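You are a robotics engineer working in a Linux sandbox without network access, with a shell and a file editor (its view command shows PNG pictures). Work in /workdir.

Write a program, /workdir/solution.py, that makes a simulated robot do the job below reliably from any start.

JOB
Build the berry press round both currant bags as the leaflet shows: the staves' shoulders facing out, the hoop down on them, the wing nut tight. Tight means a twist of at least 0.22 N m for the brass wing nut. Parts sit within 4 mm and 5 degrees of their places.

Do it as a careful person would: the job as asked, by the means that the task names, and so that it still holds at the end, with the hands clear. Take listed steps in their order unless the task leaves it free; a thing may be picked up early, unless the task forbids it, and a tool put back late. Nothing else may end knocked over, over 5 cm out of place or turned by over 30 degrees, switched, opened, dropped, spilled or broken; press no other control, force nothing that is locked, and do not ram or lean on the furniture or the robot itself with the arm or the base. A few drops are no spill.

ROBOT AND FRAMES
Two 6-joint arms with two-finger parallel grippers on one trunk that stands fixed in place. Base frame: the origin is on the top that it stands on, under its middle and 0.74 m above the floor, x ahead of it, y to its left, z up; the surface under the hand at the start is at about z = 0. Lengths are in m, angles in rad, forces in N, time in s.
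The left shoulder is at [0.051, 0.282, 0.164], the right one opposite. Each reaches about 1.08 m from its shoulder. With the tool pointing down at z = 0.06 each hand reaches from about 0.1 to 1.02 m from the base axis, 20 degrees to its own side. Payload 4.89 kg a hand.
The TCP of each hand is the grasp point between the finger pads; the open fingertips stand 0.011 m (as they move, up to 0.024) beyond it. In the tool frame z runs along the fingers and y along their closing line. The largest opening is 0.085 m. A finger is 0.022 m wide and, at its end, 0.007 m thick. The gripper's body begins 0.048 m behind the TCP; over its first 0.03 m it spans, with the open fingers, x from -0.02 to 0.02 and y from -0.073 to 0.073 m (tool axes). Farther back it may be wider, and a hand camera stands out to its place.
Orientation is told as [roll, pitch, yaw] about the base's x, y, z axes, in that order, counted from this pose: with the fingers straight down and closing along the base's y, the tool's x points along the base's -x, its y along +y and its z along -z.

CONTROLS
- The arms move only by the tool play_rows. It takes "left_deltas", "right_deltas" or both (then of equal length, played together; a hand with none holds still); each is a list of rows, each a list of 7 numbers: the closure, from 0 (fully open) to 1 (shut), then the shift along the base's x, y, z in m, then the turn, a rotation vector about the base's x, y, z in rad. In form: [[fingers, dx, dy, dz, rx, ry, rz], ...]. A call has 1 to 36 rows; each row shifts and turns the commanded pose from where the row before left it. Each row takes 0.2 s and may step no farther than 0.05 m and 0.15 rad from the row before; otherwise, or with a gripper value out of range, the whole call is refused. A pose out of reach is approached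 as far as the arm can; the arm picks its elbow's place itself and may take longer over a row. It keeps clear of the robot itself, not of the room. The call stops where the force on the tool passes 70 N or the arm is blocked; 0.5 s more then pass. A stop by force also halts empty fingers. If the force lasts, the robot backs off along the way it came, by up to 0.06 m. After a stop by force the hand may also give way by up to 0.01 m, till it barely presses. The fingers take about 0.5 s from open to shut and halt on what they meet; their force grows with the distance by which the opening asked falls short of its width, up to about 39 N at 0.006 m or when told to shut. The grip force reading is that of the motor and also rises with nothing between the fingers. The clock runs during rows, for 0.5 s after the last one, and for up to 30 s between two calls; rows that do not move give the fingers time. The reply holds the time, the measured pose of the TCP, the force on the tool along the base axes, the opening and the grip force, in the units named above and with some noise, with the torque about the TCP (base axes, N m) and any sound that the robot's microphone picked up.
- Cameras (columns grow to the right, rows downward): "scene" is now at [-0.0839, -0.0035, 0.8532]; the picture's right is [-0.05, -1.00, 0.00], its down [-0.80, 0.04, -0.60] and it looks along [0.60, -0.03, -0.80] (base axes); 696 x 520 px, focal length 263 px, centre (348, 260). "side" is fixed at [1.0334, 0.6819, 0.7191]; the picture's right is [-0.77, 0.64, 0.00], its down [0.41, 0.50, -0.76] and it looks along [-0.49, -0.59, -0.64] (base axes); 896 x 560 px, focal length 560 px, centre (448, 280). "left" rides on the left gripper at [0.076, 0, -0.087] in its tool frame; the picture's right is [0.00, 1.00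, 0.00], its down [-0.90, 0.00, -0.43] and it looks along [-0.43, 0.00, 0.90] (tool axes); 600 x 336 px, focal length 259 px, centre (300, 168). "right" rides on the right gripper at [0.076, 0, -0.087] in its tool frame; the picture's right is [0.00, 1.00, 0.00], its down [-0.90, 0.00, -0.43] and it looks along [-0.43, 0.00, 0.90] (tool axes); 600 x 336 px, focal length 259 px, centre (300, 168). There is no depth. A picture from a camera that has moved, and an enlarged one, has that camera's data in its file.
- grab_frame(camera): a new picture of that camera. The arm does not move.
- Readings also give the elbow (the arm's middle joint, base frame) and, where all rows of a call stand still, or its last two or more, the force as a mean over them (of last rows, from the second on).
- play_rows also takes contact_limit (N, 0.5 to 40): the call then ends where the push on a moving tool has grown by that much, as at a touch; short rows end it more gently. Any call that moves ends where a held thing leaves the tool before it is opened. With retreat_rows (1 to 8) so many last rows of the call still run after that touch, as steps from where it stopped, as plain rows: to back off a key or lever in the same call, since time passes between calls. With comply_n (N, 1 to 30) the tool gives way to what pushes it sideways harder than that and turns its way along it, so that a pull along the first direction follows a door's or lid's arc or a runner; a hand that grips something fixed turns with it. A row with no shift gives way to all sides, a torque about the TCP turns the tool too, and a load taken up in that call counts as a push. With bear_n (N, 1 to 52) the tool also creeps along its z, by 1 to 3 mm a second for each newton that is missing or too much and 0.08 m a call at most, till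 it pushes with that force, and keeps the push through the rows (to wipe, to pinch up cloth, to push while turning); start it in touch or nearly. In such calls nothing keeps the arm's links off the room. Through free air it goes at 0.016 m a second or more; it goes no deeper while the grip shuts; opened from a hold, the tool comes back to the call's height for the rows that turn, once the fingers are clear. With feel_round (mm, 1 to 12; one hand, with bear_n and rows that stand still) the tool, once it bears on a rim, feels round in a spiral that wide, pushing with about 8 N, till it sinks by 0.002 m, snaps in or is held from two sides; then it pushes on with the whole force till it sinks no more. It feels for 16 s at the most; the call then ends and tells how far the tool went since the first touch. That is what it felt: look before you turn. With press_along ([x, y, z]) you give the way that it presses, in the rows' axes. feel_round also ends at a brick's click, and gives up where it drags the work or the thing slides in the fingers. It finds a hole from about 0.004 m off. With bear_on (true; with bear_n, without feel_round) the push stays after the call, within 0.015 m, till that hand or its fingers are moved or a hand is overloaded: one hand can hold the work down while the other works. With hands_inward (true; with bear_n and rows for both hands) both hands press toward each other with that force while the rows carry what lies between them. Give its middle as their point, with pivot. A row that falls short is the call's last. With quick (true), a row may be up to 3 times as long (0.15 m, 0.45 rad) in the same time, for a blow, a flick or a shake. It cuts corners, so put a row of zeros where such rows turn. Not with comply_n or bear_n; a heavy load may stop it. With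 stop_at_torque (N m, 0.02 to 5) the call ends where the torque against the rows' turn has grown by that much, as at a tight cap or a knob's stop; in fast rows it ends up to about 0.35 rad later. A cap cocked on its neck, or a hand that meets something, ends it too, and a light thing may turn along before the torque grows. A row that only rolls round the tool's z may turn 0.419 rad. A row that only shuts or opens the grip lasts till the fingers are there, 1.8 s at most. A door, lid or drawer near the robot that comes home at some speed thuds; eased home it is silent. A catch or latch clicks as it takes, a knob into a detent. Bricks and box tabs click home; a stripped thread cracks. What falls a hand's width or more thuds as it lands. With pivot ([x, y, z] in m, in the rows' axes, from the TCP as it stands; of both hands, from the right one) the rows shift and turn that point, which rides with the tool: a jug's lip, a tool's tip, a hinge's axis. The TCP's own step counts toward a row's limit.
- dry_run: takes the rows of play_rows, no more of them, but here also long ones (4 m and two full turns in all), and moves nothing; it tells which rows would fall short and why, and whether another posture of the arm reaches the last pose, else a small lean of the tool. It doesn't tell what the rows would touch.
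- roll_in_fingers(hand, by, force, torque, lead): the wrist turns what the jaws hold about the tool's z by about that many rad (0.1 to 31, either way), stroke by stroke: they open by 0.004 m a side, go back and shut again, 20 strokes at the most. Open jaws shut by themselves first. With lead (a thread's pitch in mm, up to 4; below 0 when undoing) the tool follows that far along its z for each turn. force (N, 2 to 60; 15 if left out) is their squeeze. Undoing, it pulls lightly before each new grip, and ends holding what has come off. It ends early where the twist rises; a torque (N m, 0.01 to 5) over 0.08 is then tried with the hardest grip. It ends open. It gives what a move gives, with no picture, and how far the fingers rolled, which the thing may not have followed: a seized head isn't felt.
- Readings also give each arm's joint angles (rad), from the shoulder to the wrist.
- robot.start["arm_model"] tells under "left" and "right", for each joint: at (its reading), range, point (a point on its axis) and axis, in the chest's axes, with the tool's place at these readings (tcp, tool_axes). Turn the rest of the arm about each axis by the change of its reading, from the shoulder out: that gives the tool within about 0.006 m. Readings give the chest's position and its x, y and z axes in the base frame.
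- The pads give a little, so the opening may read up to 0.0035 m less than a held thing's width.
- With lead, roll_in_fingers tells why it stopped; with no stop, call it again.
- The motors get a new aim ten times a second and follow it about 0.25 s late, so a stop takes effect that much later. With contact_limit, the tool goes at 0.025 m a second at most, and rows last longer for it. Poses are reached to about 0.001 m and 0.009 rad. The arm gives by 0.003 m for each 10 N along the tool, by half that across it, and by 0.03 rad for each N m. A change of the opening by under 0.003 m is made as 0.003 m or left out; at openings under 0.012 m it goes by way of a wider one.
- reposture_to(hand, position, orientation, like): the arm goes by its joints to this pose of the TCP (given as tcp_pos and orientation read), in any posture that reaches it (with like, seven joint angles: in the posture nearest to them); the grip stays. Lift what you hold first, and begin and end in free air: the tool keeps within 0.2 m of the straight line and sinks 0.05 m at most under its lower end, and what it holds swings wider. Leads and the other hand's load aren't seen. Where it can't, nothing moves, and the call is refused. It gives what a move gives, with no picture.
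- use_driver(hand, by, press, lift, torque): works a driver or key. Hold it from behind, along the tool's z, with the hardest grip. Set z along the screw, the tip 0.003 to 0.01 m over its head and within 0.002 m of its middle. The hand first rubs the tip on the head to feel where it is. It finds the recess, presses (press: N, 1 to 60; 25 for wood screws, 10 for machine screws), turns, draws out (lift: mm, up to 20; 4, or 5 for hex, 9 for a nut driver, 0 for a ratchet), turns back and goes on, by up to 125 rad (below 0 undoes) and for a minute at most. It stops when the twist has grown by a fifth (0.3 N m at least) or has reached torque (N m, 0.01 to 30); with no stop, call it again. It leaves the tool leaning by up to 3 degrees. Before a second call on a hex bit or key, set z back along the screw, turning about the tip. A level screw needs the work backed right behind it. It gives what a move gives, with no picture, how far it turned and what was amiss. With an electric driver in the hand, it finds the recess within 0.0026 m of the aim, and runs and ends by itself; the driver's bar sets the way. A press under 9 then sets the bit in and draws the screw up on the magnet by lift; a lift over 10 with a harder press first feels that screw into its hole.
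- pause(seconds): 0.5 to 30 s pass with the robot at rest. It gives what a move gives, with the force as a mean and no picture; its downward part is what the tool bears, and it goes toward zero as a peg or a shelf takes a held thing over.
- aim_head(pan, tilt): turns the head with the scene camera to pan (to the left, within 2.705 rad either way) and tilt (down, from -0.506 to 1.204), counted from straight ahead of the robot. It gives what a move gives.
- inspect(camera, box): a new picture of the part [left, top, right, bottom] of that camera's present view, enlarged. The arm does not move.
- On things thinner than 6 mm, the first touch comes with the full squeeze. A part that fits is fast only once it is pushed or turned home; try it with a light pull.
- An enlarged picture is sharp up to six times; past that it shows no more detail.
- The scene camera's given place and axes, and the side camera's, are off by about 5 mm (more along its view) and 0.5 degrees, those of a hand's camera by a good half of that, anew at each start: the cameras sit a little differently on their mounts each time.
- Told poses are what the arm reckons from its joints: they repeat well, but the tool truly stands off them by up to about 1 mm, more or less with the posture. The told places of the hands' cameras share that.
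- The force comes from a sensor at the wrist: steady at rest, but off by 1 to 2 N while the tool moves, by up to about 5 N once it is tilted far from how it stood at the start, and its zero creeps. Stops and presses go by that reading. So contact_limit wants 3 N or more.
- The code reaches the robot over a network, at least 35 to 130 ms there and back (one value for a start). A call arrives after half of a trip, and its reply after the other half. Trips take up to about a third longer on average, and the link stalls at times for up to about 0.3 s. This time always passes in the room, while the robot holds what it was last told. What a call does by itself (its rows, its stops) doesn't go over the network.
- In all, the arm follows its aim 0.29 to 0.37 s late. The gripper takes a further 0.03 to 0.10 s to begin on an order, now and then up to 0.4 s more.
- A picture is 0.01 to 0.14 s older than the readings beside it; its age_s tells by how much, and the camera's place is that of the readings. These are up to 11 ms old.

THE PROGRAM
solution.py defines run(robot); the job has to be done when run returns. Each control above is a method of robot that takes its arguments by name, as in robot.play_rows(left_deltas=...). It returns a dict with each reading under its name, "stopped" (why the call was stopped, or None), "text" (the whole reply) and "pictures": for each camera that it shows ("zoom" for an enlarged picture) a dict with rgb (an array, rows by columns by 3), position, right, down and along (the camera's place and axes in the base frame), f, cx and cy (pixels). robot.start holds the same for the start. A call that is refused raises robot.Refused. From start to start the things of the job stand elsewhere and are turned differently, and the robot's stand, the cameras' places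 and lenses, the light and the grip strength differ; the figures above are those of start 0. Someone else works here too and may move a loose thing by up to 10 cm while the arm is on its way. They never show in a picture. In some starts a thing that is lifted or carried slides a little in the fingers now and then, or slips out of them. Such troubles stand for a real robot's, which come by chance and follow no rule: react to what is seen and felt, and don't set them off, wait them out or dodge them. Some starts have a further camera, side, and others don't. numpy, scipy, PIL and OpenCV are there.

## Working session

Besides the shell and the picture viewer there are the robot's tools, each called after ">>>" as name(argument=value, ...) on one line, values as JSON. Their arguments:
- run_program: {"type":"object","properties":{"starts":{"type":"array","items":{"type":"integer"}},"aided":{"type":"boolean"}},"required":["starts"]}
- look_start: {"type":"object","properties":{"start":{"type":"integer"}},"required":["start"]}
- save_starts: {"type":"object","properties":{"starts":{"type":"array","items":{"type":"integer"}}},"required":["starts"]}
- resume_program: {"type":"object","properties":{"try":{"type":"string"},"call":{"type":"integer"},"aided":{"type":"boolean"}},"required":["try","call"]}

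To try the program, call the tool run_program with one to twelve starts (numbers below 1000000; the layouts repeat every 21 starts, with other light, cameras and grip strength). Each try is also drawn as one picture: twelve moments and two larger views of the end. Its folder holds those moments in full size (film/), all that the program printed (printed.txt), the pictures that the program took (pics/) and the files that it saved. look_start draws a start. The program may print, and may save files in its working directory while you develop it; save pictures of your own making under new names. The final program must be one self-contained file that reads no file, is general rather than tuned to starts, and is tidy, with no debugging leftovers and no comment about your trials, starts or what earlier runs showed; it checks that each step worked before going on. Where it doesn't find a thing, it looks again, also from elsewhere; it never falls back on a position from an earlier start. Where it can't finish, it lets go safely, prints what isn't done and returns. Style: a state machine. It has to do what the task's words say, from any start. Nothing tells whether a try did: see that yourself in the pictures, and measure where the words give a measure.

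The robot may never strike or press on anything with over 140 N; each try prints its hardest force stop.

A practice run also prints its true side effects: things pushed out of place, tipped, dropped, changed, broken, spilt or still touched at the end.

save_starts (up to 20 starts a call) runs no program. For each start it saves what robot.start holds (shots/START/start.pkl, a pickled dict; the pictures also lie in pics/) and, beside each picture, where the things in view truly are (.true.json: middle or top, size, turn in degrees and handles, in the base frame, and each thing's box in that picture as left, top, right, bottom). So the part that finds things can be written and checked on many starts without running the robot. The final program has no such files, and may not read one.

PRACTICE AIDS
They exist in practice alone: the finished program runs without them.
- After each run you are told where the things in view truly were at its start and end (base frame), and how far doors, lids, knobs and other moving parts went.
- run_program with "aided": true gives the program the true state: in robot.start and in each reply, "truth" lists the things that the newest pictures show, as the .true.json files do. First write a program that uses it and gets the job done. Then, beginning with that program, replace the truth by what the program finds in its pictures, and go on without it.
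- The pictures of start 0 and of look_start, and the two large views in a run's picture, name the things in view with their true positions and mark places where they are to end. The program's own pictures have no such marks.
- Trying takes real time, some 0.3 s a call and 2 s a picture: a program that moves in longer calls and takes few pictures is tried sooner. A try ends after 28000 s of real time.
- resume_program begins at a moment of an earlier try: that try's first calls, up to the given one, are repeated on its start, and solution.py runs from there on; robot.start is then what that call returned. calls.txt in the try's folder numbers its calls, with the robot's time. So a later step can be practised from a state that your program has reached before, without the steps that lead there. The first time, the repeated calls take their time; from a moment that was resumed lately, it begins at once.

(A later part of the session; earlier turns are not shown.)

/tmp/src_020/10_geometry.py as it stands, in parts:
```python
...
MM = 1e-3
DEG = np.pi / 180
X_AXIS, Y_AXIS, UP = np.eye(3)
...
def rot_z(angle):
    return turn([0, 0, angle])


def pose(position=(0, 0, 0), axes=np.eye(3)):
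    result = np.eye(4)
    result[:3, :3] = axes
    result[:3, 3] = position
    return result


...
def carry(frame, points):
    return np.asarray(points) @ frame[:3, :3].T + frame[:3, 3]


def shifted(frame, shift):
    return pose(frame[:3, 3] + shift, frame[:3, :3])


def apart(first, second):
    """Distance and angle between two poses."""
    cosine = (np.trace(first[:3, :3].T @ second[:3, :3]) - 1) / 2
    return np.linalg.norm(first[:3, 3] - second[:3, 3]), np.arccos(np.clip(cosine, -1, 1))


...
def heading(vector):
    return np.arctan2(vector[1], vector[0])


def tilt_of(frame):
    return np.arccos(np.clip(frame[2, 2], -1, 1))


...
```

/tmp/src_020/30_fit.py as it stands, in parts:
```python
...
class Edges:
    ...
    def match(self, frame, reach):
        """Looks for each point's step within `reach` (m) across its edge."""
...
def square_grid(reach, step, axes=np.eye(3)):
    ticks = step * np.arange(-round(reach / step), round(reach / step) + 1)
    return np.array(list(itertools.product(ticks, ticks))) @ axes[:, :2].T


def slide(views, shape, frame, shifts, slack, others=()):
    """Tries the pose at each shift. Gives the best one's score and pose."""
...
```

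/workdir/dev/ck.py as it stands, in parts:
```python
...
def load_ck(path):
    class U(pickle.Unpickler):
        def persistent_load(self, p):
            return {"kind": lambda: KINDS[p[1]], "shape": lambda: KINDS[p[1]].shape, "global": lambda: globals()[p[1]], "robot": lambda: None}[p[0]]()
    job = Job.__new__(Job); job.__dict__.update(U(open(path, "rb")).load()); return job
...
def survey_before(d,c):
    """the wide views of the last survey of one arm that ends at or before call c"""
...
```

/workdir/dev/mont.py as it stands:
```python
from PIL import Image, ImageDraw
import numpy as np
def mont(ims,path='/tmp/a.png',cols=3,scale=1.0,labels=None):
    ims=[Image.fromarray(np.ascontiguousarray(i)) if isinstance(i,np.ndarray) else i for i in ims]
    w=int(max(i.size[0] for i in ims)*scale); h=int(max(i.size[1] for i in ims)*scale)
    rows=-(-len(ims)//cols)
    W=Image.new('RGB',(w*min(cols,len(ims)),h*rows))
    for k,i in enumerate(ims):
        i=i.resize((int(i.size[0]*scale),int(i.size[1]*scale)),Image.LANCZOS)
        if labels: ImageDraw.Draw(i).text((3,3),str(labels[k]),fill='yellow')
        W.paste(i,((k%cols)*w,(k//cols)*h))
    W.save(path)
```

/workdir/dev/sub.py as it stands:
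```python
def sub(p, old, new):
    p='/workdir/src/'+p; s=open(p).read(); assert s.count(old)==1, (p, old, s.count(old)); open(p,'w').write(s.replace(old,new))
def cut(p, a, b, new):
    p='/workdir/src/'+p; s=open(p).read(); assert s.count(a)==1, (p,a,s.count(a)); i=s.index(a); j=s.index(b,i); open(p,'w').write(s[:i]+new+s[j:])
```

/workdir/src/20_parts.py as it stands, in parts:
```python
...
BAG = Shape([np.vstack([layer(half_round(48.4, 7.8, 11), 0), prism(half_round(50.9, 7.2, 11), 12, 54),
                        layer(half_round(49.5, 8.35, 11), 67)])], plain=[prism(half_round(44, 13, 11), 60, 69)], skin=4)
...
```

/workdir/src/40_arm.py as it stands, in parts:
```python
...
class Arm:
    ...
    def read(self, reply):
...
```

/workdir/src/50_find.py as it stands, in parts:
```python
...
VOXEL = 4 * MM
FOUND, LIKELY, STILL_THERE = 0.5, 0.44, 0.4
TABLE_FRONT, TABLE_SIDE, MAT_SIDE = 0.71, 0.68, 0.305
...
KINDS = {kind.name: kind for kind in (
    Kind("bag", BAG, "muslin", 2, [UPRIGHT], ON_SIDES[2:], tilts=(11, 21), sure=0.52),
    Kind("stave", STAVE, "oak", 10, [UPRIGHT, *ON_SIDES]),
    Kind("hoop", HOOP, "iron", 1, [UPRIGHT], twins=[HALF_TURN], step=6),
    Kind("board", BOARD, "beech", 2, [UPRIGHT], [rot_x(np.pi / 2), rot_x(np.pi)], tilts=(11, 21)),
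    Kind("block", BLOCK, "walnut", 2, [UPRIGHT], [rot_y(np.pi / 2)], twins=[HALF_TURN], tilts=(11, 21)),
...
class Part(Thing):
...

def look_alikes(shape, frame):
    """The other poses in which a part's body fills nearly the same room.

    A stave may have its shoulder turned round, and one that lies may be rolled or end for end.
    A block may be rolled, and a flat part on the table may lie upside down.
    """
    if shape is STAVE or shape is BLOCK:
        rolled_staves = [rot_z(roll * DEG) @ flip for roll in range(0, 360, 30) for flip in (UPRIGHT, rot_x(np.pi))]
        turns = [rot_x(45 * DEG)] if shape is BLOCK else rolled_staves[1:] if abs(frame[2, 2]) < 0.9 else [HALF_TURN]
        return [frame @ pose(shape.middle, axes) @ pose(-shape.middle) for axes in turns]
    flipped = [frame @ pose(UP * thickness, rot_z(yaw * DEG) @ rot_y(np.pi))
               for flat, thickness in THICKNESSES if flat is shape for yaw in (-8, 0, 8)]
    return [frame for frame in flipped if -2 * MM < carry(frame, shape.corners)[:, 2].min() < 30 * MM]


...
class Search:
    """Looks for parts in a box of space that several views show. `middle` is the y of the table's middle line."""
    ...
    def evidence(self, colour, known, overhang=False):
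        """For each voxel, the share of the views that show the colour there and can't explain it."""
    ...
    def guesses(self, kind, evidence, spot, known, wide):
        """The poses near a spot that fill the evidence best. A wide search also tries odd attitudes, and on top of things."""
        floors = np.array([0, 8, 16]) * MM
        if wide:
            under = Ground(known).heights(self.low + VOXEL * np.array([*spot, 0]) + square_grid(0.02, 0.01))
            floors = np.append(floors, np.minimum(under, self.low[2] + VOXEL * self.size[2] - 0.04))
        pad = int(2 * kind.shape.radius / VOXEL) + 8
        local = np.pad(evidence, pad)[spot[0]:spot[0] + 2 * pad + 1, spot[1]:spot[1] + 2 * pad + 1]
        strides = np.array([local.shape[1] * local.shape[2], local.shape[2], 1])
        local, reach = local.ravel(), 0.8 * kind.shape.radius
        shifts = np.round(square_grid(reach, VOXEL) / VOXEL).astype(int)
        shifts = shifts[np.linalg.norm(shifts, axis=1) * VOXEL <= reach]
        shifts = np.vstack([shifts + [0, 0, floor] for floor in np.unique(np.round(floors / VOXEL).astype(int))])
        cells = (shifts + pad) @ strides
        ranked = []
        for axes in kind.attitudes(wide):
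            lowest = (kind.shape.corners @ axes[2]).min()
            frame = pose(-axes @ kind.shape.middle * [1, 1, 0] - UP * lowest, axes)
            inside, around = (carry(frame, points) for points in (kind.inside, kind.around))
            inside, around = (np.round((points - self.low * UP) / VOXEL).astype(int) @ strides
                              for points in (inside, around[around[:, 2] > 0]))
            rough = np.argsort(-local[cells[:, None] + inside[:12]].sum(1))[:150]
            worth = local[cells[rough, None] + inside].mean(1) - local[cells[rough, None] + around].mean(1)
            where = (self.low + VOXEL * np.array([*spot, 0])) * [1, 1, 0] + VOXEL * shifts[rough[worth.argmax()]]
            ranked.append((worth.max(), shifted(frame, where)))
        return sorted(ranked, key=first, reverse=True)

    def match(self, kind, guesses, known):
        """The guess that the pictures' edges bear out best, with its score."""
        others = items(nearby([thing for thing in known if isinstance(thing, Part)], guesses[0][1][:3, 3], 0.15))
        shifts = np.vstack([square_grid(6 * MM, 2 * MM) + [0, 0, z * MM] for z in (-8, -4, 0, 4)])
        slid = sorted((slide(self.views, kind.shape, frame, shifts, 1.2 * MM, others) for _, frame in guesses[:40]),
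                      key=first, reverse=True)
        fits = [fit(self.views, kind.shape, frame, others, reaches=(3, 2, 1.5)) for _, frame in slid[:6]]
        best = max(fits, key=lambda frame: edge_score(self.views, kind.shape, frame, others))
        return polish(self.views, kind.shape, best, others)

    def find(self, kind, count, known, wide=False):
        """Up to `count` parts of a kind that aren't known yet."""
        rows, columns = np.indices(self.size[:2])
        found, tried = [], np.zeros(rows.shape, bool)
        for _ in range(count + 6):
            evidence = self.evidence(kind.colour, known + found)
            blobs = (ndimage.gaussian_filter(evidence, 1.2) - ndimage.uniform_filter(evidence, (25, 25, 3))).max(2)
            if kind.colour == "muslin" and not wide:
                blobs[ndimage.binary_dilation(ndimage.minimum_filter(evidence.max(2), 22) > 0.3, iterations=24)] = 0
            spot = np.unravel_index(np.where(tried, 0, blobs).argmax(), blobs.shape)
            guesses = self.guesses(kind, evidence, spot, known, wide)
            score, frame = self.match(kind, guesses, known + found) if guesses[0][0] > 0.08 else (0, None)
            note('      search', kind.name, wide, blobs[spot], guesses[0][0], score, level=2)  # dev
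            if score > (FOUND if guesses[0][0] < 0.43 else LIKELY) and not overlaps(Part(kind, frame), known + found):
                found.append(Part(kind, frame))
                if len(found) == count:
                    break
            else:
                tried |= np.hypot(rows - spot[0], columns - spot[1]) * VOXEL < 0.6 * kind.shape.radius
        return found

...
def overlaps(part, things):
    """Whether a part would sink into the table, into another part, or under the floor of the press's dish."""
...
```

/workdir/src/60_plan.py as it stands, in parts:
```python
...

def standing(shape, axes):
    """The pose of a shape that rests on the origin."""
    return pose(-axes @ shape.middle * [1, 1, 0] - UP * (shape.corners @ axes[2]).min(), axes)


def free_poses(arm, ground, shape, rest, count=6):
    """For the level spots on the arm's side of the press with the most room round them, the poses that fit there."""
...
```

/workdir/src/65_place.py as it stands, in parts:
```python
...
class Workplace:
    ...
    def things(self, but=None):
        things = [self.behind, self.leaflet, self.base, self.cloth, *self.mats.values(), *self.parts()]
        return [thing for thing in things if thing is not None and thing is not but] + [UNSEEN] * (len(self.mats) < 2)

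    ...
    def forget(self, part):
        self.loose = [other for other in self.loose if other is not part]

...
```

```bash
cd /workdir; grep -h "== block" -A 12 runs/033_start39/log.txt runs/033_start47/log.txt | cut -c1-170 | grep -v checkpoint | head -52
```

```text
 549   669 == block 0 left [0.489 0.316 0.021] merit 0.571 16 10 give 0 t 1035.2
 550   671     left 3 {} at [375.3 -39.1 202.7] roll 2.04 F [-1.1 -0.8 -0.9] T [0.02 -0.13 0.11] w 39.7 None
 551   673     left 26 {} at [526.8 363.3 137.5] roll -0.315 F [0.2 0.1 -0.2] T [0 0.05 0.02] w 39.7 None
 552   673   seen 0.881 newest 0.881 [-0.9 0.2 0] 0.64 tilt 1.38 z 8.72
 553   674     left 6 {} at [519.5 313.1 75.7] roll -0.21 F [0.2 0 -0.2] T [0.02 0.07 0.01] w 39.7 None
 554   674     left 4 {'contact_limit': 8} at [520.5 313.0 68.6] roll -0.209 F [0.3 -0.1 0.2] T [0.02 0.08 0.02] w 39.7 None
 555   674   seen 0.912 newest 0.84 [-0.036 -0.089 -0.299] 0.481 tilt 0.906 z 8.54
 556   675     left 4 {} at [519.5 312.2 68.3] roll -0.196 F [0 -0.1 -0.1] T [0.02 0.05 0.02] w 39.7 None
 557   676     left 8 {'contact_limit': 6} at [519.0 312.5 38.6] roll -0.196 F [-0.1 -0.6 -0.2] T [0.11 0.01 0.01] w 39.7 None
 558   676     left 3 {} at [519.0 312.5 38.7] roll -0.196 F [0 -0.1 0.4] T [0.05 0.02 0.01] w 23.9 None
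 558   676   gripped -0.1 40 [0 -0.1 0.4]
 559   677     left 6 {'contact_limit': 20} at [518.7 312.6 58.5] roll -0.197 F [0.1 0.1 -1.2] T [0.01 0.03 -0.02] w 23.9 None
 560   679     left 21 {} at [468.8 -96 247.0] roll 0.596 F [0.2 0.4 -0.5] T [-0.05 0.06 0] w 23.9 None
--
 572   694 == block 1 left [0.51 0.399 0.021] merit 0.571 16 10 give 0 t 1078.8
 573   695     left 3 {} at [472.5 -55 235.1] roll 0.538 F [0.2 -0.5 -0.4] T [0.07 0.05 0.02] w 39.7 None
 574   697     left 21 {} at [481.1 450.4 138.5] roll -0.447 F [-0.2 0 0.4] T [0 0.01 0] w 39.7 None
 575   697   seen 0.845 newest 0.845 [-0.019 0.033 -0.032] 0.211 tilt 0.363 z 8.39
 576   698     left 6 {} at [478.7 400.5 75.7] roll -0.332 F [0 0.4 -0.1] T [-0.04 0.04 0.03] w 39.7 None
 577   698     left 4 {'contact_limit': 8} at [478.5 400.1 68] roll -0.319 F [0.1 -0.2 -0.1] T [0.04 0.05 0.03] w 39.7 None
 578   698   seen 0.873 newest 0.825 [0.226 -0.07 -0.419] 0.389 tilt 0.0795 z 8.22
 579   699     left 4 {} at [478.8 401.4 68] roll -0.334 F [0.2 -0.3 -0.4] T [0.04 0.07 0.03] w 39.7 None
 580   700     left 8 {'contact_limit': 6} at [479.4 400.3 37.6] roll -0.328 F [0.2 0 -0.2] T [0 0.06 0] w 39.7 None
 581   700     left 3 {} at [479.3 400.3 37.6] roll -0.328 F [-0.1 -0.3 -0.4] T [0.03 0.01 -0.01] w 23.9 None
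 581   700   gripped -0.1 39.6 [-0.1 -0.3 -0.4]
 582   701     left 5 {'contact_limit': 20} at [479.0 399.9 57.7] roll -0.327 F [0.2 0.1 -1.2] T [0 0.07 0] w 23.9 None
 583   705     left 33 {} at [473.9 -46.1 246.1] roll -2.62 F [0.3 0.1 -0.6] T [-0.02 0.09 0] w 23.9 None
--
 555   706 == block 0 left [0.451 0.467 0.021] merit 0.748 16 10 give 0 t 1018.8
 556   707     left 3 {} at [522.1 104.3 201.9] roll -1.29 F [-0.2 -0.4 1.3] T [0.09 -0.08 -0.01] w 40.1 None
 557   710     left 36 {} at [481.6 416.3 139.0] roll 2.84 F [0.1 0.2 0.3] T [-0.06 0 -0.02] w 40.1 None
 558   710     left 3 {} at [481.7 416.3 137.7] roll 2.83 F [0 0.3 0.5] T [-0.07 0 -0.03] w 40.1 None
 559   711   seen 0.838 newest 0.838 [0.041 -0.443 0.002] 0.271 tilt 0.737 z 9.05
 560   711     left 6 {} at [480.9 466.5 77] roll 2.72 F [-0.3 0 0.3] T [-0.03 -0.04 -0.01] w 40.1 None
 561   712     left 4 {'contact_limit': 8} at [481.9 466.5 68.4] roll 2.72 F [0.7 0.2 0.4] T [-0.07 0.07 0] w 40.1 None
 562   712   seen 0.833 newest 0.75 [-0.2 0.3 -1.2] 0.329 tilt 0.413 z 8.01
 563   713     left 4 {} at [481.9 466.5 68.4] roll 2.73 F [0 0.5 0.4] T [-0.11 -0.01 -0.01] w 40.1 None
 564   713     left 8 {'contact_limit': 6} at [481.2 467.1 37.5] roll 2.71 F [-0.1 0.4 0.1] T [-0.07 -0.01 -0.02] w 40.1 None
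 565   714     left 3 {} at [481.2 467.1 37.4] roll 2.71 F [0.1 0.2 0] T [-0.05 0.01 -0.01] w 24.1 None
 565   714   gripped 0.1 27.9 [0.1 0.2 0]
 566   715     left 6 {'contact_limit': 20} at [480.9 466.7 57.4] roll 2.71 F [-0.1 0.4 -0.4] T [-0.06 -0.04 -0.04] w 24.1 None
--
 580   735 == block 1 left [0.41 0.568 0.016] merit 0.432 6 10 give 0 t 1074.5
 581   736     left 3 {} at [488.9 17.4 216.1] roll -2.59 F [0 0 0.1] T [-0.02 -0.01 -0.02] w 29.9 None
 582   738     left 36 {} at [455.5 379.7 241.0] roll 0.803 F [-0.1 -1.1 0.9] T [0.18 -0.07 0.01] w 29.9 None
 583   740     left 22 {} at [440.4 539.7 149.2] roll 2.29 F [-0.2 -1.2 2.2] T [0.26 -0.08 0.03] w 29.9 None
 584   740   seen 0.727 newest 0.727 [0.111 -0.346 -0.202] 0.302 tilt 22.2 z 0.794
 585   741     left 7 {} at [440.5 585.9 69.3] roll 2.23 F [-0.4 -1.2 1.4] T [0.24 -0.1 0.05] w 29.9 None
 586   741     left 4 {'contact_limit': 8} at [440.4 585.8 60.5] roll 2.23 F [-0.2 -1.2 1.9] T [0.26 -0.07 0.01] w 29.9 None
 587   742   seen 0.781 newest 0.782 [0.014 -0.154 -0.312] 0.176 tilt 22.2 z 0.386
 588   742     left 4 {} at [441.0 585.1 60.6] roll 2.22 F [-0.5 -1.4 2.2] T [0.29 -0.13 0.03] w 29.9 None
 589   743     left 8 {'contact_limit': 6} at [441.0 574.4 32.4] roll 2.23 F [0.1 -1.4 1.9] T [0.28 -0.04 0.02] w 29.9 None
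```

```bash
cd /workdir; sed -n 81,94p runs/033_start45/log.txt | cut -c1-190; sed -n 110,124p runs/033_start45/log.txt | cut -c1-190; echo; sed -n 110,124p runs/033_start46/log.txt | cut -c1-190; sed -n 1,200p src/30_fit.py | grep -n "def fit" -A 48
```

```text
 105   135   base 0.918 [-0.3 1.6 -0.2] -0.0107
 106   136     right 4 {} at [508.8 113.3 285.5] roll 0.871 F [-0.4 -1.2 -2.1] T [0.22 -0.11 -0.01] w 40.4 None
 107   141     right 34 {'contact_limit': 8} at [505.4 114.0 116.0] roll 0.865 F [-0.3 -0.8 -1.7] T [0.19 -0.11 -0.01] w 40.4 None
 108   144     right 19 {'contact_limit': 6} at [505.1 114.1 100.4] roll 0.865 F [-0.1 -0.6 -2] T [0.16 -0.08 -0.01] w 40.4 stopped in row 18 (right hand): the force on the tool changed by a
 109   145     right 6 {'contact_limit': 8} at [505.3 114.1 99.9] roll 0.865 F [-0.3 -0.7 -2.2] T [0.16 -0.13 0.01] w 40.4 stopped in row 5 (right hand): the force on the tool changed by as 
 109   145   lowered [0.3 0.4 1.8] [-0.3 -0.7 -2.2] [0.16 -0.13 0.01] True
 110   146     right 3 {} at [505.3 114.1 99.9] roll 0.865 F [-0.9 -0.5 0] T [0.07 -0.16 0.01] w 51.6 None
 111   147     right 6 {'contact_limit': 8} at [505.4 114.4 130.2] roll 0.865 F [-0.2 -0.9 -0.1] T [0.12 -0.07 -0.02] w 51.6 None
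 113   148     right 6 {} at [505.6 113.9 232.5] roll 0.866 F [0 -0.9 -0.5] T [0.11 -0.04 -0.05] w 51.6 None
 114   149     right 5 {} at [465.3 112.1 227.1] roll 0.829 F [-0.1 -1.3 0] T [0.19 -0.06 -0.04] w 51.6 None
 115   150   base 0.928 [0.165 0.238 0.031] 0.0571
 116   150   seen 0.723 newest 0.649 [-0.3 -0.1 1.1] 2.96 tilt 0.0352 z 31.1
 116   151   misfit 1.26 3.01
 116   151 checkpoint  1
 130   173   base 0.876 [0.133 -0.083 -0.042] 0.0436
 131   174     right 4 {} at [444.1 115.0 284.6] roll 0.662 F [-0.3 -1.7 -1.8] T [0.3 -0.11 -0.04] w 41.2 None
 132   179     right 34 {'contact_limit': 8} at [447.8 114.0 115.4] roll 0.663 F [-1.1 -2 -1.3] T [0.31 -0.05 -0.06] w 41.2 None
 133   183     right 19 {'contact_limit': 6} at [447.9 113.5 98.6] roll 0.659 F [-0.8 -1.2 -2.2] T [0.21 -0.12 -0.01] w 41.2 stopped in row 19 (right hand): the force on the tool changed by 
 133   183   lowered [-0.3 -1 1.1] [-0.8 -1.2 -2.2] [0.21 -0.12 -0.01] True
 134   184     right 3 {} at [447.9 113.5 98.8] roll 0.659 F [-0.3 -1.4 0] T [0.18 -0.11 -0.01] w 45.6 None
 135   185     right 7 {'contact_limit': 8} at [448.0 113.8 128.9] roll 0.659 F [-0.4 -1.3 -0.2] T [0.14 -0.13 -0.04] w 45.6 None
 137   186     right 6 {} at [447.8 113.8 230.4] roll 0.659 F [-0.1 -1.2 -0.3] T [0.13 -0.11 -0.06] w 45.6 None
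 138   188     right 9 {} at [407.7 112.9 158.5] roll 0.618 F [-0.3 -1.6 0.2] T [0.22 -0.11 -0.02] w 45.6 None
 139   188   base 0.917 [-0.54 -0.278 -0.045] -0.0461
 140   189   seen 0.78 newest 0.712 [0.8 0.6 1.2] 0.293 tilt 0.104 z 31.1
 140   189   misfit 1.19 0.25
 140   189 checkpoint  2
 140   191 == stave 0 right [0.598 -0.069 0.057] merit 0.955 16 10 give 0 t 247.6
 141   192     right 3 {} at [407.6 112.9 158.5] roll 0.618 F [-0.3 -1.3 0.2] T [0.18 -0.11 -0.02] w 27.6 None

 129   201     right 4 {} at [485.5 -47.8 284.8] roll -2.06 F [-0.2 -0.1 -1.6] T [-0.04 -0.02 0.01] w 42 None
 130   206     right 34 {'contact_limit': 8} at [481.4 -46.8 115.1] roll -2.07 F [-0.1 0 -1] T [-0.07 0.01 0.02] w 42 None
 131   209     right 18 {'contact_limit': 6} at [480.6 -46.6 99] roll -2.07 F [0.1 -0.2 -0.5] T [-0.05 0.04 0.04] w 42 stopped in row 18 (right hand): the force on the tool changed by as muc
 131   209   lowered [-0.5 0.6 1.4] [0.1 -0.2 -0.5] [-0.05 0.04 0.04] True
 132   209     right 3 {} at [480.6 -46.6 99] roll -2.07 F [0.1 -0.2 1.4] T [-0.01 0.03 0.03] w 45.6 None
 133   210     right 6 {'contact_limit': 8} at [481.5 -46.5 129.1] roll -2.07 F [0.3 0.2 -0.1] T [-0.01 0.06 0.03] w 45.6 None
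 135   211     right 6 {} at [480.8 -47.1 236.4] roll -2.07 F [0 0.5 0.1] T [-0.05 0.01 0.01] w 45.6 None
 136   212     right 8 {} at [521.6 -50.6 191.7] roll -2.03 F [-0.2 0.1 1] T [-0.03 -0.01 0.02] w 45.6 None
 137   213   base 0.923 [-0.042 -0.256 0.507] -0.0166
 138   213   seen 0.762 newest 0.652 [-0.1 -0.4 1.3] 0.649 tilt 0.277 z 31.2
 138   213   misfit 1.49 0.634
 138   213 checkpoint  2
 138   215 == stave 0 right [0.467 -0.193 0.057] merit 0.918 16 10 give 0 t 242.5
 139   216     right 3 {} at [521.6 -50.5 191.7] roll -2.03 F [-0.1 0.2 0.9] T [-0.04 0.01 0.02] w 28.4 None
 140   218     right 33 {} at [414.0 -201.2 212.9] roll 1.63 F [0.2 0.4 0.8] T [-0.07 0.06 0.05] w 28.4 None
184:def fit(views, shape, frame, others=(), reaches=(4, 2.5, 1.5, 1, 1), give=LOOSE, axes=np.eye(3)):
185-    """Draws the pose onto the pictures' edges. `give` tells how far it may stray, along `axes`."""
186-    start, start_middle = frame, carry(frame, shape.middle)
187-    prior = np.kron(np.eye(2), axes.T) / np.asarray(give)[:, None]
188-    looked_from, edges = None, []
189-    for reach in np.array(reaches) * MM:
190-        if looked_from is None or apart(frame, looked_from)[0] > 2 * MM or apart(frame, looked_from)[1] > 2 * DEG:
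191-            looked_from, edges = frame, visible_edges(views, shape, frame, others)
192-        if not edges:
193-            break
194-        for each in edges:
195-            each.match(frame, reach)
196-        for _ in range(2):
197-            middle = carry(frame, shape.middle)
198-            strayed = np.concatenate([middle - start_middle, turn_vector(frame[:3, :3] @ start[:3, :3].T)])
199-            normal, right = prior.T @ prior, -prior.T @ prior @ strayed
200-            for each in edges:
```

```bash
cd /workdir; cat > dev/slids.py <<'EOF'
import sys,glob,re,numpy as np
rows=[]
for a in sys.argv[1:]:
  for d in sorted(glob.glob('/workdir/runs/'+a+'*')):
    L=open(d+'/log.txt').read().splitlines(); kind=None
    for i,l in enumerate(L):
        m=re.search(r'== (\w+) (\w+)',l)
        if m: kind=m.group(1)+' '+m.group(2)
        m=re.search(r'in hand (\S+) (\S+) \[(.*?)\] \[(.*?)\]',l)
        if m and float(m.group(2))>float(m.group(1))-0.012:
            nxt=next((re.search(r'misfit (.*)',x).group(1) for x in L[i:i+22] if 'misfit' in x),'-')
            print(d[-11:],l.split()[0],kind,m.group(1),m.group(2),'[',m.group(3),'] [',m.group(4),'] ->',nxt)
EOF
python3 dev/slids.py 033 030 029 028 | cut -c1-130
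```

```text
033_start39 298 stave 2 0.65 0.759 [ -0.1 0.4 6.3 ] [ 2.6 1.1 0.1 ] -> 0.736 0.191
033_start39 415 stave 5 0.553 0.739 [ 3 0.3 8.5 ] [ -1.8 1.4 -1 ] -> 0.576 0.901
033_start39 584 block 1 0.722 0.762 [ -3.2 -0.8 2.5 ] [ 0.2 -1.2 -0.2 ] -> 2.4 0.451
033_start42 455 block 0 0.75 0.754 [ -1.7 -0.7 -0.5 ] [ 1.6 2.1 0.3 ] -> 1.14 0.724
033_start45 175 stave 9 0.684 0.771 [ 0.5 0.6 3.8 ] [ 0 1.7 -0.2 ] -> 1.38 0.77
033_start45 590 block 0 0.617 0.664 [ 0 2.6 -2.7 ] [ -0.6 -0.8 -2.2 ] -> 2.83 2.84
033_start47 569 block 0 0.764 0.787 [ -2 0.8 2.6 ] [ 0.7 -1.3 0.3 ] -> 2.18 0.452
033_start47 594 block 1 0.769 0.79 [ -2.2 0.9 2.9 ] [ 0.2 -1.8 0.2 ] -> 2.26 0.565
033_start48 350 stave None 0.705 0.708 [ -0.5 -0.7 1.9 ] [ -0.9 0.5 -0.5 ] -> -
033_start48 362 stave None 0.651 0.828 [ 0.5 -1.2 2.4 ] [ -0 3.8 -0.2 ] -> -
033_start48 541 block 1 0.769 0.766 [ -0.7 1.1 -0.5 ] [ 0.269 -0.085 -0.262 ] -> 1.06 0.599
030_start30 105 bag 1 0.762 0.783 [ 1.5 1.8 1.6 ] [ 0.9 0.4 -2.8 ] -> 0.967 0.29
030_start30 129 bag 0 0.548 0.605 [ -4 1.3 0.9 ] [ 1.1 2.8 2.6 ] -> -
030_start30 132 bag 0 0.669 0.658 [ 0.4 0.2 1.3 ] [ -0 0.679 -0.122 ] -> -
030_start30 201 stave 9 0.611 0.801 [ 1.7 -0.1 5.8 ] [ -0.066 0.289 -0.149 ] -> 0.583 0.179
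030_start30 271 stave 3 0.716 0.78 [ 1 0.5 5.1 ] [ 0.115 0.319 -0.29 ] -> 0.845 0.237
030_start30 652 block 0 0.764 0.768 [ -1 0.7 -0.7 ] [ -1 0.3 -0.2 ] -> 0.798 0.776
030_start32 445 block 0 0.73 0.777 [ -3.6 -0.7 1.7 ] [ 0.141 0.493 0.376 ] -> 0.863 0.555
030_start32 469 block 1 0.734 0.787 [ -2.8 -0.4 2.1 ] [ -0.9 -1.9 -0.3 ] -> 1.56 0.775
030_start33 152 stave 0 0.733 0.808 [ 0.5 0.4 5.3 ] [ 0.112 0.581 -0.253 ] -> 0.727 0.238
030_start36 290 stave 3 0.741 0.802 [ 1.2 0.4 4.3 ] [ 0.2 -1 0.3 ] -> 0.7 0.449
030_start36 479 block 1 0.753 0.76 [ -1.9 1.9 0.2 ] [ 0.3 2.8 0.2 ] -> 0.998 0.308
030_start37 105 bag 1 0.643 0.779 [ 1.1 -2.7 1.4 ] [ -1.6 1.5 4.3 ] -> 2.24 2.5
030_start37 128 bag None 0.6 0.72 [ 1.4 -0.7 3.5 ] [ 0.9 -10 0.3 ] -> -
030_start37 174 stave 0 0.784 0.779 [ 1.2 -0.2 0.8 ] [ -0.5 -0.1 -0.9 ] -> 1 0.436
030_start37 269 stave 2 0.673 0.782 [ 0.6 -0.9 2.6 ] [ 0.2 -2.6 0.7 ] -> 0.676 0.951
030_start37 293 stave 7 0.556 0.788 [ 5.3 0.1 9.1 ] [ 1.8 1.7 -0.3 ] -> 0.926 0.789
030_start38 566 block 1 0.75 0.79 [ -2.1 -1.3 0.4 ] [ -0.8 0.3 0 ] -> 1.61 0.601
029_start21 546 block 0 0.784 0.777 [ -0.8 -1.3 0.3 ] [ -0.2 -1 0.3 ] -> 0.804 0.482
029_start26 485 block 0 0.795 0.788 [ -0.037 -0.592 0.045 ] [ -0.236 0.534 -0.23 ] -> 0.435 0.0968
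029_start27 236 stave 0 0.716 0.764 [ -0.1 0.2 5.4 ] [ -0.3 -2.1 -0.4 ] -> 0.54 0.674
029_start27 261 stave 9 0.686 0.784 [ -0.7 -0 3.1 ] [ -0.1 -3.5 -0.1 ] -> 0.577 0.626
029_start27 284 stave 1 0.624 0.776 [ 2.6 0.1 8.9 ] [ 0.384 -0.078 0.101 ] -> 0.57 0.572
029_start27 355 stave 7 0.609 0.798 [ 3.7 0.1 7.6 ] [ 2 0.5 0.1 ] -> 0.605 0.287
029_start27 442 stave 6 0.725 0.801 [ 2 0.8 3.6 ] [ -0.1 -0.5 -0.9 ] -> 0.224 0.926
029_start28 127 bag 0 0.564 0.625 [ 0.3 1.1 1.6 ] [ 5.2 4 -2.7 ] -> 2.98 1.79
029_start28 337 stave 4 0.713 0.799 [ 0.7 -0.7 4.1 ] [ -0.075 0.336 -0.221 ] -> 0.148 0.427
029_start28 517 block 1 0.589 0.681 [ -2.9 -1.4 4.6 ] [ 0.9 2.7 -0.5 ] -> 1.89 0.426
029_start28 541 block 0 0.682 0.769 [ 0.135 -0.257 0.33 ] [ -1.1 4.9 0 ] -> 0.658 0.713
029_start44 564 block 1 0.75 0.761 [ 0.049 -0.78 0.499 ] [ -0.2 2.7 -0.2 ] -> 0.358 0.354
029_start56 579 block 1 0.71 0.756 [ -1.7 -1.4 -0.5 ] [ -2.6 -0.5 -0.6 ] -> 1.44 0.942
```

```bash
cd /workdir; cat dev/stocktest.py dev/ck.py | head -70; grep -n "stock\|search bag" runs/033_start47/log.txt | head -50 | cut -c1-110
```

```text
"""usage: stocktest.py RUN_startS CALL : redo take_stock from the checkpoint before the survey ending at CALL"""
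exec(open('/workdir/dev/ck.py').read())
import time
def note(*a,level=1):
    if a[0].strip() not in ('again',): print(" ".join(_fmt(v) for v in a))
ims=[]
def show(name,view,things,others=()):
    im=view.rgb.copy(); its=items(t for t in things if isinstance(t,Part))
    for shape,frame in its:
        e=Edges(view,shape,frame,[o for o in its if o[1] is not frame])
        for u,v in view.project(carry(frame,e.own)): cv2.circle(im,(int(u*16),int(v*16)),10,(0,255,0),-1,cv2.LINE_AA,4)
    ims.append(im)
d='/workdir/runs/'+sys.argv[1]
for c in map(int,sys.argv[2:]):
    side,views=survey_before(d,c)
    ck=[b for b in sorted(glob.glob(d+'/ck*.pkl')) if int(os.path.basename(b)[2:6])<c]
    j=load_ck(ck[-1]); nxt=[b for b in sorted(glob.glob(d+'/ck*.pkl')) if int(os.path.basename(b)[2:6])>=c]
    before={id(p):p.frame for p in j.loose}
    t=time.time(); j.audit(views); j.take_stock(getattr(j,side),views); print(c,side,len(views),'t',round(time.time()-t,1))
    for p in j.loose:
        if id(p) not in before or apart(before[id(p)],p.frame)[0]>3*MM or apart(before[id(p)],p.frame)[1]>.1:
            note('   new',p.kind.name,p.middle,'x',p.frame[:3,0],'z',p.frame[:3,2],'low',carry(p.frame,p.shape.corners)[:,2].min()/MM)
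mont(ims)
import sys
src=open('/workdir/solution.py').read()
exec(compile(src,'solution.py','exec'))
def load_ck(path):
    class U(pickle.Unpickler):
        def persistent_load(self, p):
            return {"kind": lambda: KINDS[p[1]], "shape": lambda: KINDS[p[1]].shape, "global": lambda: globals()[p[1]], "robot": lambda: None}[p[0]]()
    job = Job.__new__(Job); job.__dict__.update(U(open(path, "rb")).load()); return job
def note(*a,level=1): print(" ".join(_fmt(v) for v in a))
import glob, re
def run_views(d):
    """call number -> View (with mount and hand), from a run folder"""
    rows={}; last=0
    for l in open(d+'/log.txt'):
        m=re.match(r'\s*(\d+)\s+\d+     (left|right) \d+ .* w ([\d.]+)',l)
        if m: rows[int(m[1])]=(m[2],float(m[3]))
        last=int(l.split()[0])
    pics=sorted((f for f in glob.glob(d+'/pics/*.json') if not os.path.basename(f).startswith('000')),key=lambda f:int(os.path.basename(f).split('_')[0]))
    first=min(rows); calls=[c for c in range(first,last+1) if c not in rows]
    job=load_ck(sorted(glob.glob(d+'/ck*.pkl'))[0])
    table=dict(zip(calls,pics[1:] if first>1 else pics))
    def get(c):
        f=table[c]; p=json.load(open(f)); p={k:np.array(v) if isinstance(v,list) else v for k,v in p.items()}
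        p['rgb']=cv2.imread(f[:-4]+'png')[...,::-1]
        name,w=rows[max(r for r in rows if r<c)]
        v=View(p,getattr(job,name).mount)
        tool=v.told@inverse(pose(LENS,np.column_stack([Y_AXIS,np.cross(SIGHT,Y_AXIS),SIGHT])))
        v.hand=[(fingers(round(w)),tool)]; v.tool=tool
        return v
    return get
_l=open('/workdir/dev/lib.py').read(); exec(_l[_l.index('def overlay'):])
sys.path.insert(0,'/workdir/dev')
from mont import mont
def survey_before(d,c):
    """the wide views of the last survey of one arm that ends at or before call c"""
    get=run_views(d); moves={int(l.split()[0]) for l in open(d+'/log.txt') if re.match(r'\s*\d+\s+\d+     (left|right) \d+ ',l)}
    views=[]; k=c; side=None
    rows={int(l.split()[0]):l.split()[2] for l in open(d+'/log.txt') if re.match(r'\s*\d+\s+\d+     (left|right) \d+ ',l)}
    while k>4 and len(views)<5 and c-k<48:
        if not any(j in moves for j in range(k-3,k+1)) and k-4 in moves:
            if side and rows[k-4]!=side: break
            side=rows[k-4]; t=[get(j) for j in range(k-3,k+1)]; v=t[0]
            v.rgb=np.vstack([np.hstack([t[0].rgb,t[1].rgb]),np.hstack([t[2].rgb,t[3].rgb])]); v.size=np.array(v.rgb.shape[1::-1]); views.insert(0,v); k-=4
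        else:
            if views and k not in moves: break
            k-=1
    return side,views
18:  41    50       search bag False 0.596 0.517 0.608
19:  41    51       search bag False 0.591 0.441 0.26
20:  41    53       search bag False 0.565 0.441 0.26
21:  41    55       search bag False 0.468 0.185 0.36
22:  41    56       search bag False 0.444 0.441 0.26
23:  41    58       search bag False 0.349 0.146 0.22
24:  41    59       search bag False 0.337 0.185 0.36
25:  41    60       search bag False 0.331 0.146 0.22
38:  41    75       search bag True 0.588 0.441 0.284
39:  41    76       search bag True 0.565 0.441 0.284
40:  41    76       search bag True 0.468 0.221 0.371
41:  41    77       search bag True 0.459 0.31 0.258
42:  41    78       search bag True 0.457 0.35 0.233
43:  41    79       search bag True 0.444 0.441 0.284
44:  41    79       search bag True 0.421 0.383 0.29
45:  41    80 stock right missing {'bag': 1, 'hoop': 1, 'board': 2, 'block': 2, 'nut': 1}
67:  79   131 stock left missing {'bag': 1}
80: 104   154       search bag False 0.558 0.209 0.247
81: 104   154       search bag False 0.507 0.0995 0.337
82: 104   155       search bag False 0.477 0.222 0.247
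83: 104   156       search bag False 0.462 0.222 0.247
84: 104   157       search bag False 0.423 0.0849 0.209
85: 104   158       search bag False 0.421 0.209 0.294
86: 104   158       search bag False 0.312 0.0849 0.209
87: 104   160       search bag True 0.558 0.211 0.221
88: 104   161       search bag True 0.507 0.152 0.266
89: 104   163       search bag True 0.477 0.227 0.271
90: 104   165       search bag True 0.462 0.227 0.271
91: 104   166       search bag True 0.428 0.226 0.273
92: 104   167       search bag True 0.423 0.117 0.242
93: 104   168       search bag True 0.421 0.211 0.221
95: 104   171 stock left missing {'bag': 1}
115: 130   199       search bag False 0.588 0.424 0.39
116: 130   199       search bag False 0.496 0.424 0.39
117: 130   200       search bag False 0.37 0.152 0.401
118: 130   201       search bag False 0.334 0.424 0.39
119: 130   201       search bag False 0.334 0.153 0.325
120: 130   202       search bag False 0.331 0.245 0.137
121: 130   202       search bag False 0.32 0.157 0.323
122: 130   203       search bag True 0.588 0.428 0.352
123: 130   204       search bag True 0.496 0.428 0.352
124: 130   206       search bag True 0.453 0.402 0.241
125: 130   207       search bag True 0.449 0.316 0.246
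126: 130   209       search bag True 0.42 0.413 0.237
127: 130   210       search bag True 0.414 0.303 0.249
128: 130   212       search bag True 0.404 0.328 0.26
129: 130   213 stock right missing {'bag': 1}
180: 181   273       search bag False 0.54 0.325 0.703
181: 181   273 stock right missing {}
```

```bash
cd /workdir; grep -n "def slide" -A 22 src/30_fit.py; cat > /tmp/t1.py <<'EOF'
exec(open('/workdir/dev/ck.py').read())
import time
d='/workdir/runs/033_start47'
j=load_ck(sorted(glob.glob(d+'/ck*.pkl'))[0])
bags=[p for p in j.loose if p.kind.name=='bag']
for b in bags: print(b.middle, heading(b.frame[:,0])/DEG, tilt_of(b.frame)/DEG)
lost=bags[-1]; j.forget(lost)
for c in (41,130):
    side,views=survey_before(d,c); print(side,len(views))
    arm=j.right
    middle = j.mats[arm.name].frame[1, 3] - arm.side * MAT_SIDE
    low, high = sorted((middle + arm.side * (TABLE_SIDE + 0.02), middle - arm.side * 0.14))
    s=Search(views, [0.16, low, -8 * MM], [TABLE_FRONT, high, 0.12], middle)
    ev=s.evidence('muslin',j.things())
    blobs = (ndimage.gaussian_filter(ev, 1.2) - ndimage.uniform_filter(ev, (25, 25, 3))).max(2)
    spot=np.unravel_index(blobs.argmax(),blobs.shape); print('spot',s.low[:2]+VOXEL*np.array(spot))
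    for wide in (False,True):
        g=s.guesses(KINDS['bag'],ev,spot,j.things(),wide)
        near=[(k,round(w,2),np.round((carry(f,BAG.middle)-lost.middle)/MM),round(apart(f,lost.frame)[1]/DEG)) for k,(w,f) in enumerate(g) if apart(f,lost.frame)[1]<14*DEG]
        print(wide,len(g),g[0][0],np.round((carry(g[0][1],BAG.middle)-lost.middle)/MM),apart(g[0][1],lost.frame)[1]/DEG,near[:6])
    t=time.time()
    where=(s.low+VOXEL*np.array([*spot,0]))*[1,1,0]
    shifts=np.vstack([square_grid(0.05,4*MM)+[0,0,z*MM] for z in (0,8)])
    res=sorted((slide(views,BAG,shifted(standing(BAG,rot_z(y*DEG)),where),shifts,2.5*MM) for y in range(0,360,10)),key=first,reverse=True)
    print(time.time()-t,[(round(w,2),np.round((carry(f,BAG.middle)-lost.middle)/MM),round(apart(f,lost.frame)[1]/DEG)) for w,f in res[:5]])
    print(s.match(KINDS['bag'],res,j.things())[0])
EOF
python3 /tmp/t1.py
```

```text
171:def slide(views, shape, frame, shifts, slack, others=()):
172-    """Tries the pose at each shift. Gives the best one's score and pose."""
173-    total, most = np.zeros(len(shifts)), 10.0
174-    for edges in visible_edges(views, shape, frame, others):
175-        response, share = edges.sweep(frame, shifts, slack)
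176-        total, most = total + response, most + share
177-    return total.max() / most, shifted(frame, shifts[total.argmax()])
178-
179-
180-LOOSE = np.array([20 * MM] * 3 + [20 * DEG] * 3)
181-FLAT = np.array([20 * MM, 20 * MM, 0.05 * MM, 0.05 * DEG, 0.05 * DEG, 20 * DEG])
182-
183-
184-def fit(views, shape, frame, others=(), reaches=(4, 2.5, 1.5, 1, 1), give=LOOSE, axes=np.eye(3)):
185-    """Draws the pose onto the pictures' edges. `give` tells how far it may stray, along `axes`."""
186-    start, start_middle = frame, carry(frame, shape.middle)
187-    prior = np.kron(np.eye(2), axes.T) / np.asarray(give)[:, None]
188-    looked_from, edges = None, []
189-    for reach in np.array(reaches) * MM:
190-        if looked_from is None or apart(frame, looked_from)[0] > 2 * MM or apart(frame, looked_from)[1] > 2 * DEG:
191-            looked_from, edges = frame, visible_edges(views, shape, frame, others)
192-        if not edges:
193-            break
[ 0.64 -0.31  0.05] 0.2990747768121959 1.0075675716040045
right 5
spot [ 0.61 -0.32]
False 324 0.51652324 [-0.  1.  5.] 1.0506202062317127 [(0, np.float32(0.52), array([-0.,  1.,  5.]), 1), (1, np.float32(0.5), array([-8.,  5.,  5.]), 10), (2, np.float32(0.49), array([-4.,  1.,  8.]), 11), (3, np.float32(0.49), array([-4.,  1., 13.]), 10), (7, np.float32(0.47), array([-4.,  1., 13.]), 12), (8, np.float32(0.47), array([4., 5., 5.]), 10)]
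True 1800 0.51652324 [-0.  1.  5.] 1.0506202062317127 [(0, np.float32(0.52), array([-0.,  1.,  5.]), 1)]
1.4706346988677979 [(np.float64(0.82), array([-0.,  1., -3.]), 1), (np.float64(0.7), array([-4.,  1., -3.]), 10), (np.float64(0.66), array([ 8.,  1., -3.]), 10), (np.float64(0.66), array([-8.,  1., -3.]), 20), (np.float64(0.62), array([-12.,  -3.,  -3.]), 30)]
0.6086953668254691
right 5
spot [ 0.53 -0.1 ]
False 324 0.4215265 [-84. 217.   8.] 11.206306014488215 [(0, np.float32(0.42), array([-84., 217.,   8.]), 11), (16, np.float32(0.39), array([-76., 221.,   5.]), 10), (17, np.float32(0.39), array([-88., 225.,  13.]), 10), (21, np.float32(0.39), array([-76., 221.,   5.]), 1), (23, np.float32(0.38), array([-76., 221.,   5.]), 10), (53, np.float32(0.37), array([-84., 229.,   8.]), 11)]
True 1800 0.4259934 [-84. 217.  14.] 166.15546413836347 [(104, np.float32(0.39), array([-76., 221.,   5.]), 1)]
1.540234088897705 [(np.float64(0.79), array([-92., 213.,  -3.]), 180), (np.float64(0.7), array([-88., 213.,  -3.]), 170), (np.float64(0.69), array([-96., 213.,  -3.]), 170), (np.float64(0.64), array([-104.,  213.,   -3.]), 160), (np.float64(0.62), array([-108.,  217.,   -3.]), 150)]
0.6291737372947669
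```

```bash
cd /workdir; cat > /tmp/e1.py <<'EOF'
exec(open('/workdir/dev/sub.py').read())
sub('50_find.py','''    def match(self, kind, guesses, known):''','''    def traced(self, kind, spot):
        """Guesses for an upright part near a spot from its edges alone, since shade can hide a pale part's colour."""
        where = (self.low + VOXEL * np.array([*spot, 0])) * [1, 1, 0]
        shifts = np.vstack([square_grid(0.8 * kind.shape.radius, VOXEL) + [0, 0, floor * MM] for floor in (0, 8)])
        frames = [shifted(standing(kind.shape, rot_z(yaw * DEG)), where) for yaw in range(0, 360, kind.step)]
        return sorted((slide(self.views, kind.shape, frame, shifts, 2.5 * MM) for frame in frames), key=first, reverse=True)[:8]

    def match(self, kind, guesses, known):''')
sub('50_find.py','''            score, frame = self.match(kind, guesses, known + found) if guesses[0][0] > 0.08 else (0, None)
            note('      search', kind.name, wide, blobs[spot], guesses[0][0], score, level=2)  # dev
            if score > (FOUND if guesses[0][0] < 0.43 else LIKELY) and not overlaps(Part(kind, frame), known + found):
''','''            worth = guesses[0][0]
            if wide and kind.shape is BAG and worth > 0.08:
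                guesses = self.traced(kind, spot) + guesses
            score, frame = self.match(kind, guesses, known + found) if worth > 0.08 else (0, None)
            note('      search', kind.name, wide, blobs[spot], worth, score, level=2)  # dev
            if score > (FOUND if worth < 0.43 else LIKELY) and not overlaps(Part(kind, frame), known + found):
''')
sub('60_plan.py','''def standing(shape, axes):
    """The pose of a shape that rests on the origin."""
    return pose(-axes @ shape.middle * [1, 1, 0] - UP * (shape.corners @ axes[2]).min(), axes)


''','')
sub('50_find.py','''def look_alikes(shape, frame):''','''def standing(shape, axes):
    """The pose of a shape that rests on the origin."""
    return pose(-axes @ shape.middle * [1, 1, 0] - UP * (shape.corners @ axes[2]).min(), axes)


def look_alikes(shape, frame):''')
sub('50_find.py','''            lowest = (kind.shape.corners @ axes[2]).min()
            frame = pose(-axes @ kind.shape.middle * [1, 1, 0] - UP * lowest, axes)
''','''            frame = standing(kind.shape, axes)
''')
EOF
python3 /tmp/e1.py; ./build.sh; cat > /tmp/t1.py <<'EOF'
exec(open('/workdir/dev/ck.py').read())
import time
for run,calls in (('033_start47',(41,104,130)),('033_start45',(41,)),('033_start39',(41,)),('033_start48',(41,))):
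  d='/workdir/runs/'+run
  j=load_ck(sorted(glob.glob(d+'/ck*.pkl'))[0])
  for c in calls:
    c=c if run.endswith('47') else int(next(l for l in open(d+'/log.txt') if 'search bag' in l).split()[0])
    side,views=survey_before(d,c); print(run,c,side,len(views))
    arm=j.right
    middle = j.mats[arm.name].frame[1, 3] - arm.side * MAT_SIDE
    low, high = sorted((middle + arm.side * (TABLE_SIDE + 0.02), middle - arm.side * 0.14))
    s=Search(views, [0.16, low, -8 * MM], [TABLE_FRONT, high, 0.12], middle)
    out=[]
    def note(*a,level=1): out.append('%.2f/%.2f'%(a[-2],a[-1]))
    t=time.time(); f=s.find(KINDS['bag'],1,j.things(),True)
    print(' '.join(out),[p.middle for p in f],round(time.time()-t))
EOF
python3 /tmp/t1.py
```

```text
2400 solution.py
033_start47 41 right 5
0.44/0.67 [array([ 0.55, -0.1 ,  0.05])] 3
033_start47 104 left 5
0.44/0.62 [array([ 0.55, -0.1 ,  0.05])] 3
033_start47 130 right 5
0.43/0.63 [array([ 0.55, -0.1 ,  0.04])] 3
033_start45 52 right 5
0.32/0.25 0.32/0.32 0.31/0.28 0.41/0.27 0.42/0.28 0.32/0.25 0.38/0.28 [] 20
033_start39 89 right 5
0.13/0.32 0.37/0.21 0.31/0.24 0.40/0.25 0.42/0.25 0.33/0.23 0.33/0.24 [] 18
033_start48 41 right 5
0.19/0.26 0.13/0.38 0.21/0.30 0.31/0.24 0.38/0.26 0.33/0.24 0.32/0.26 [] 19
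```

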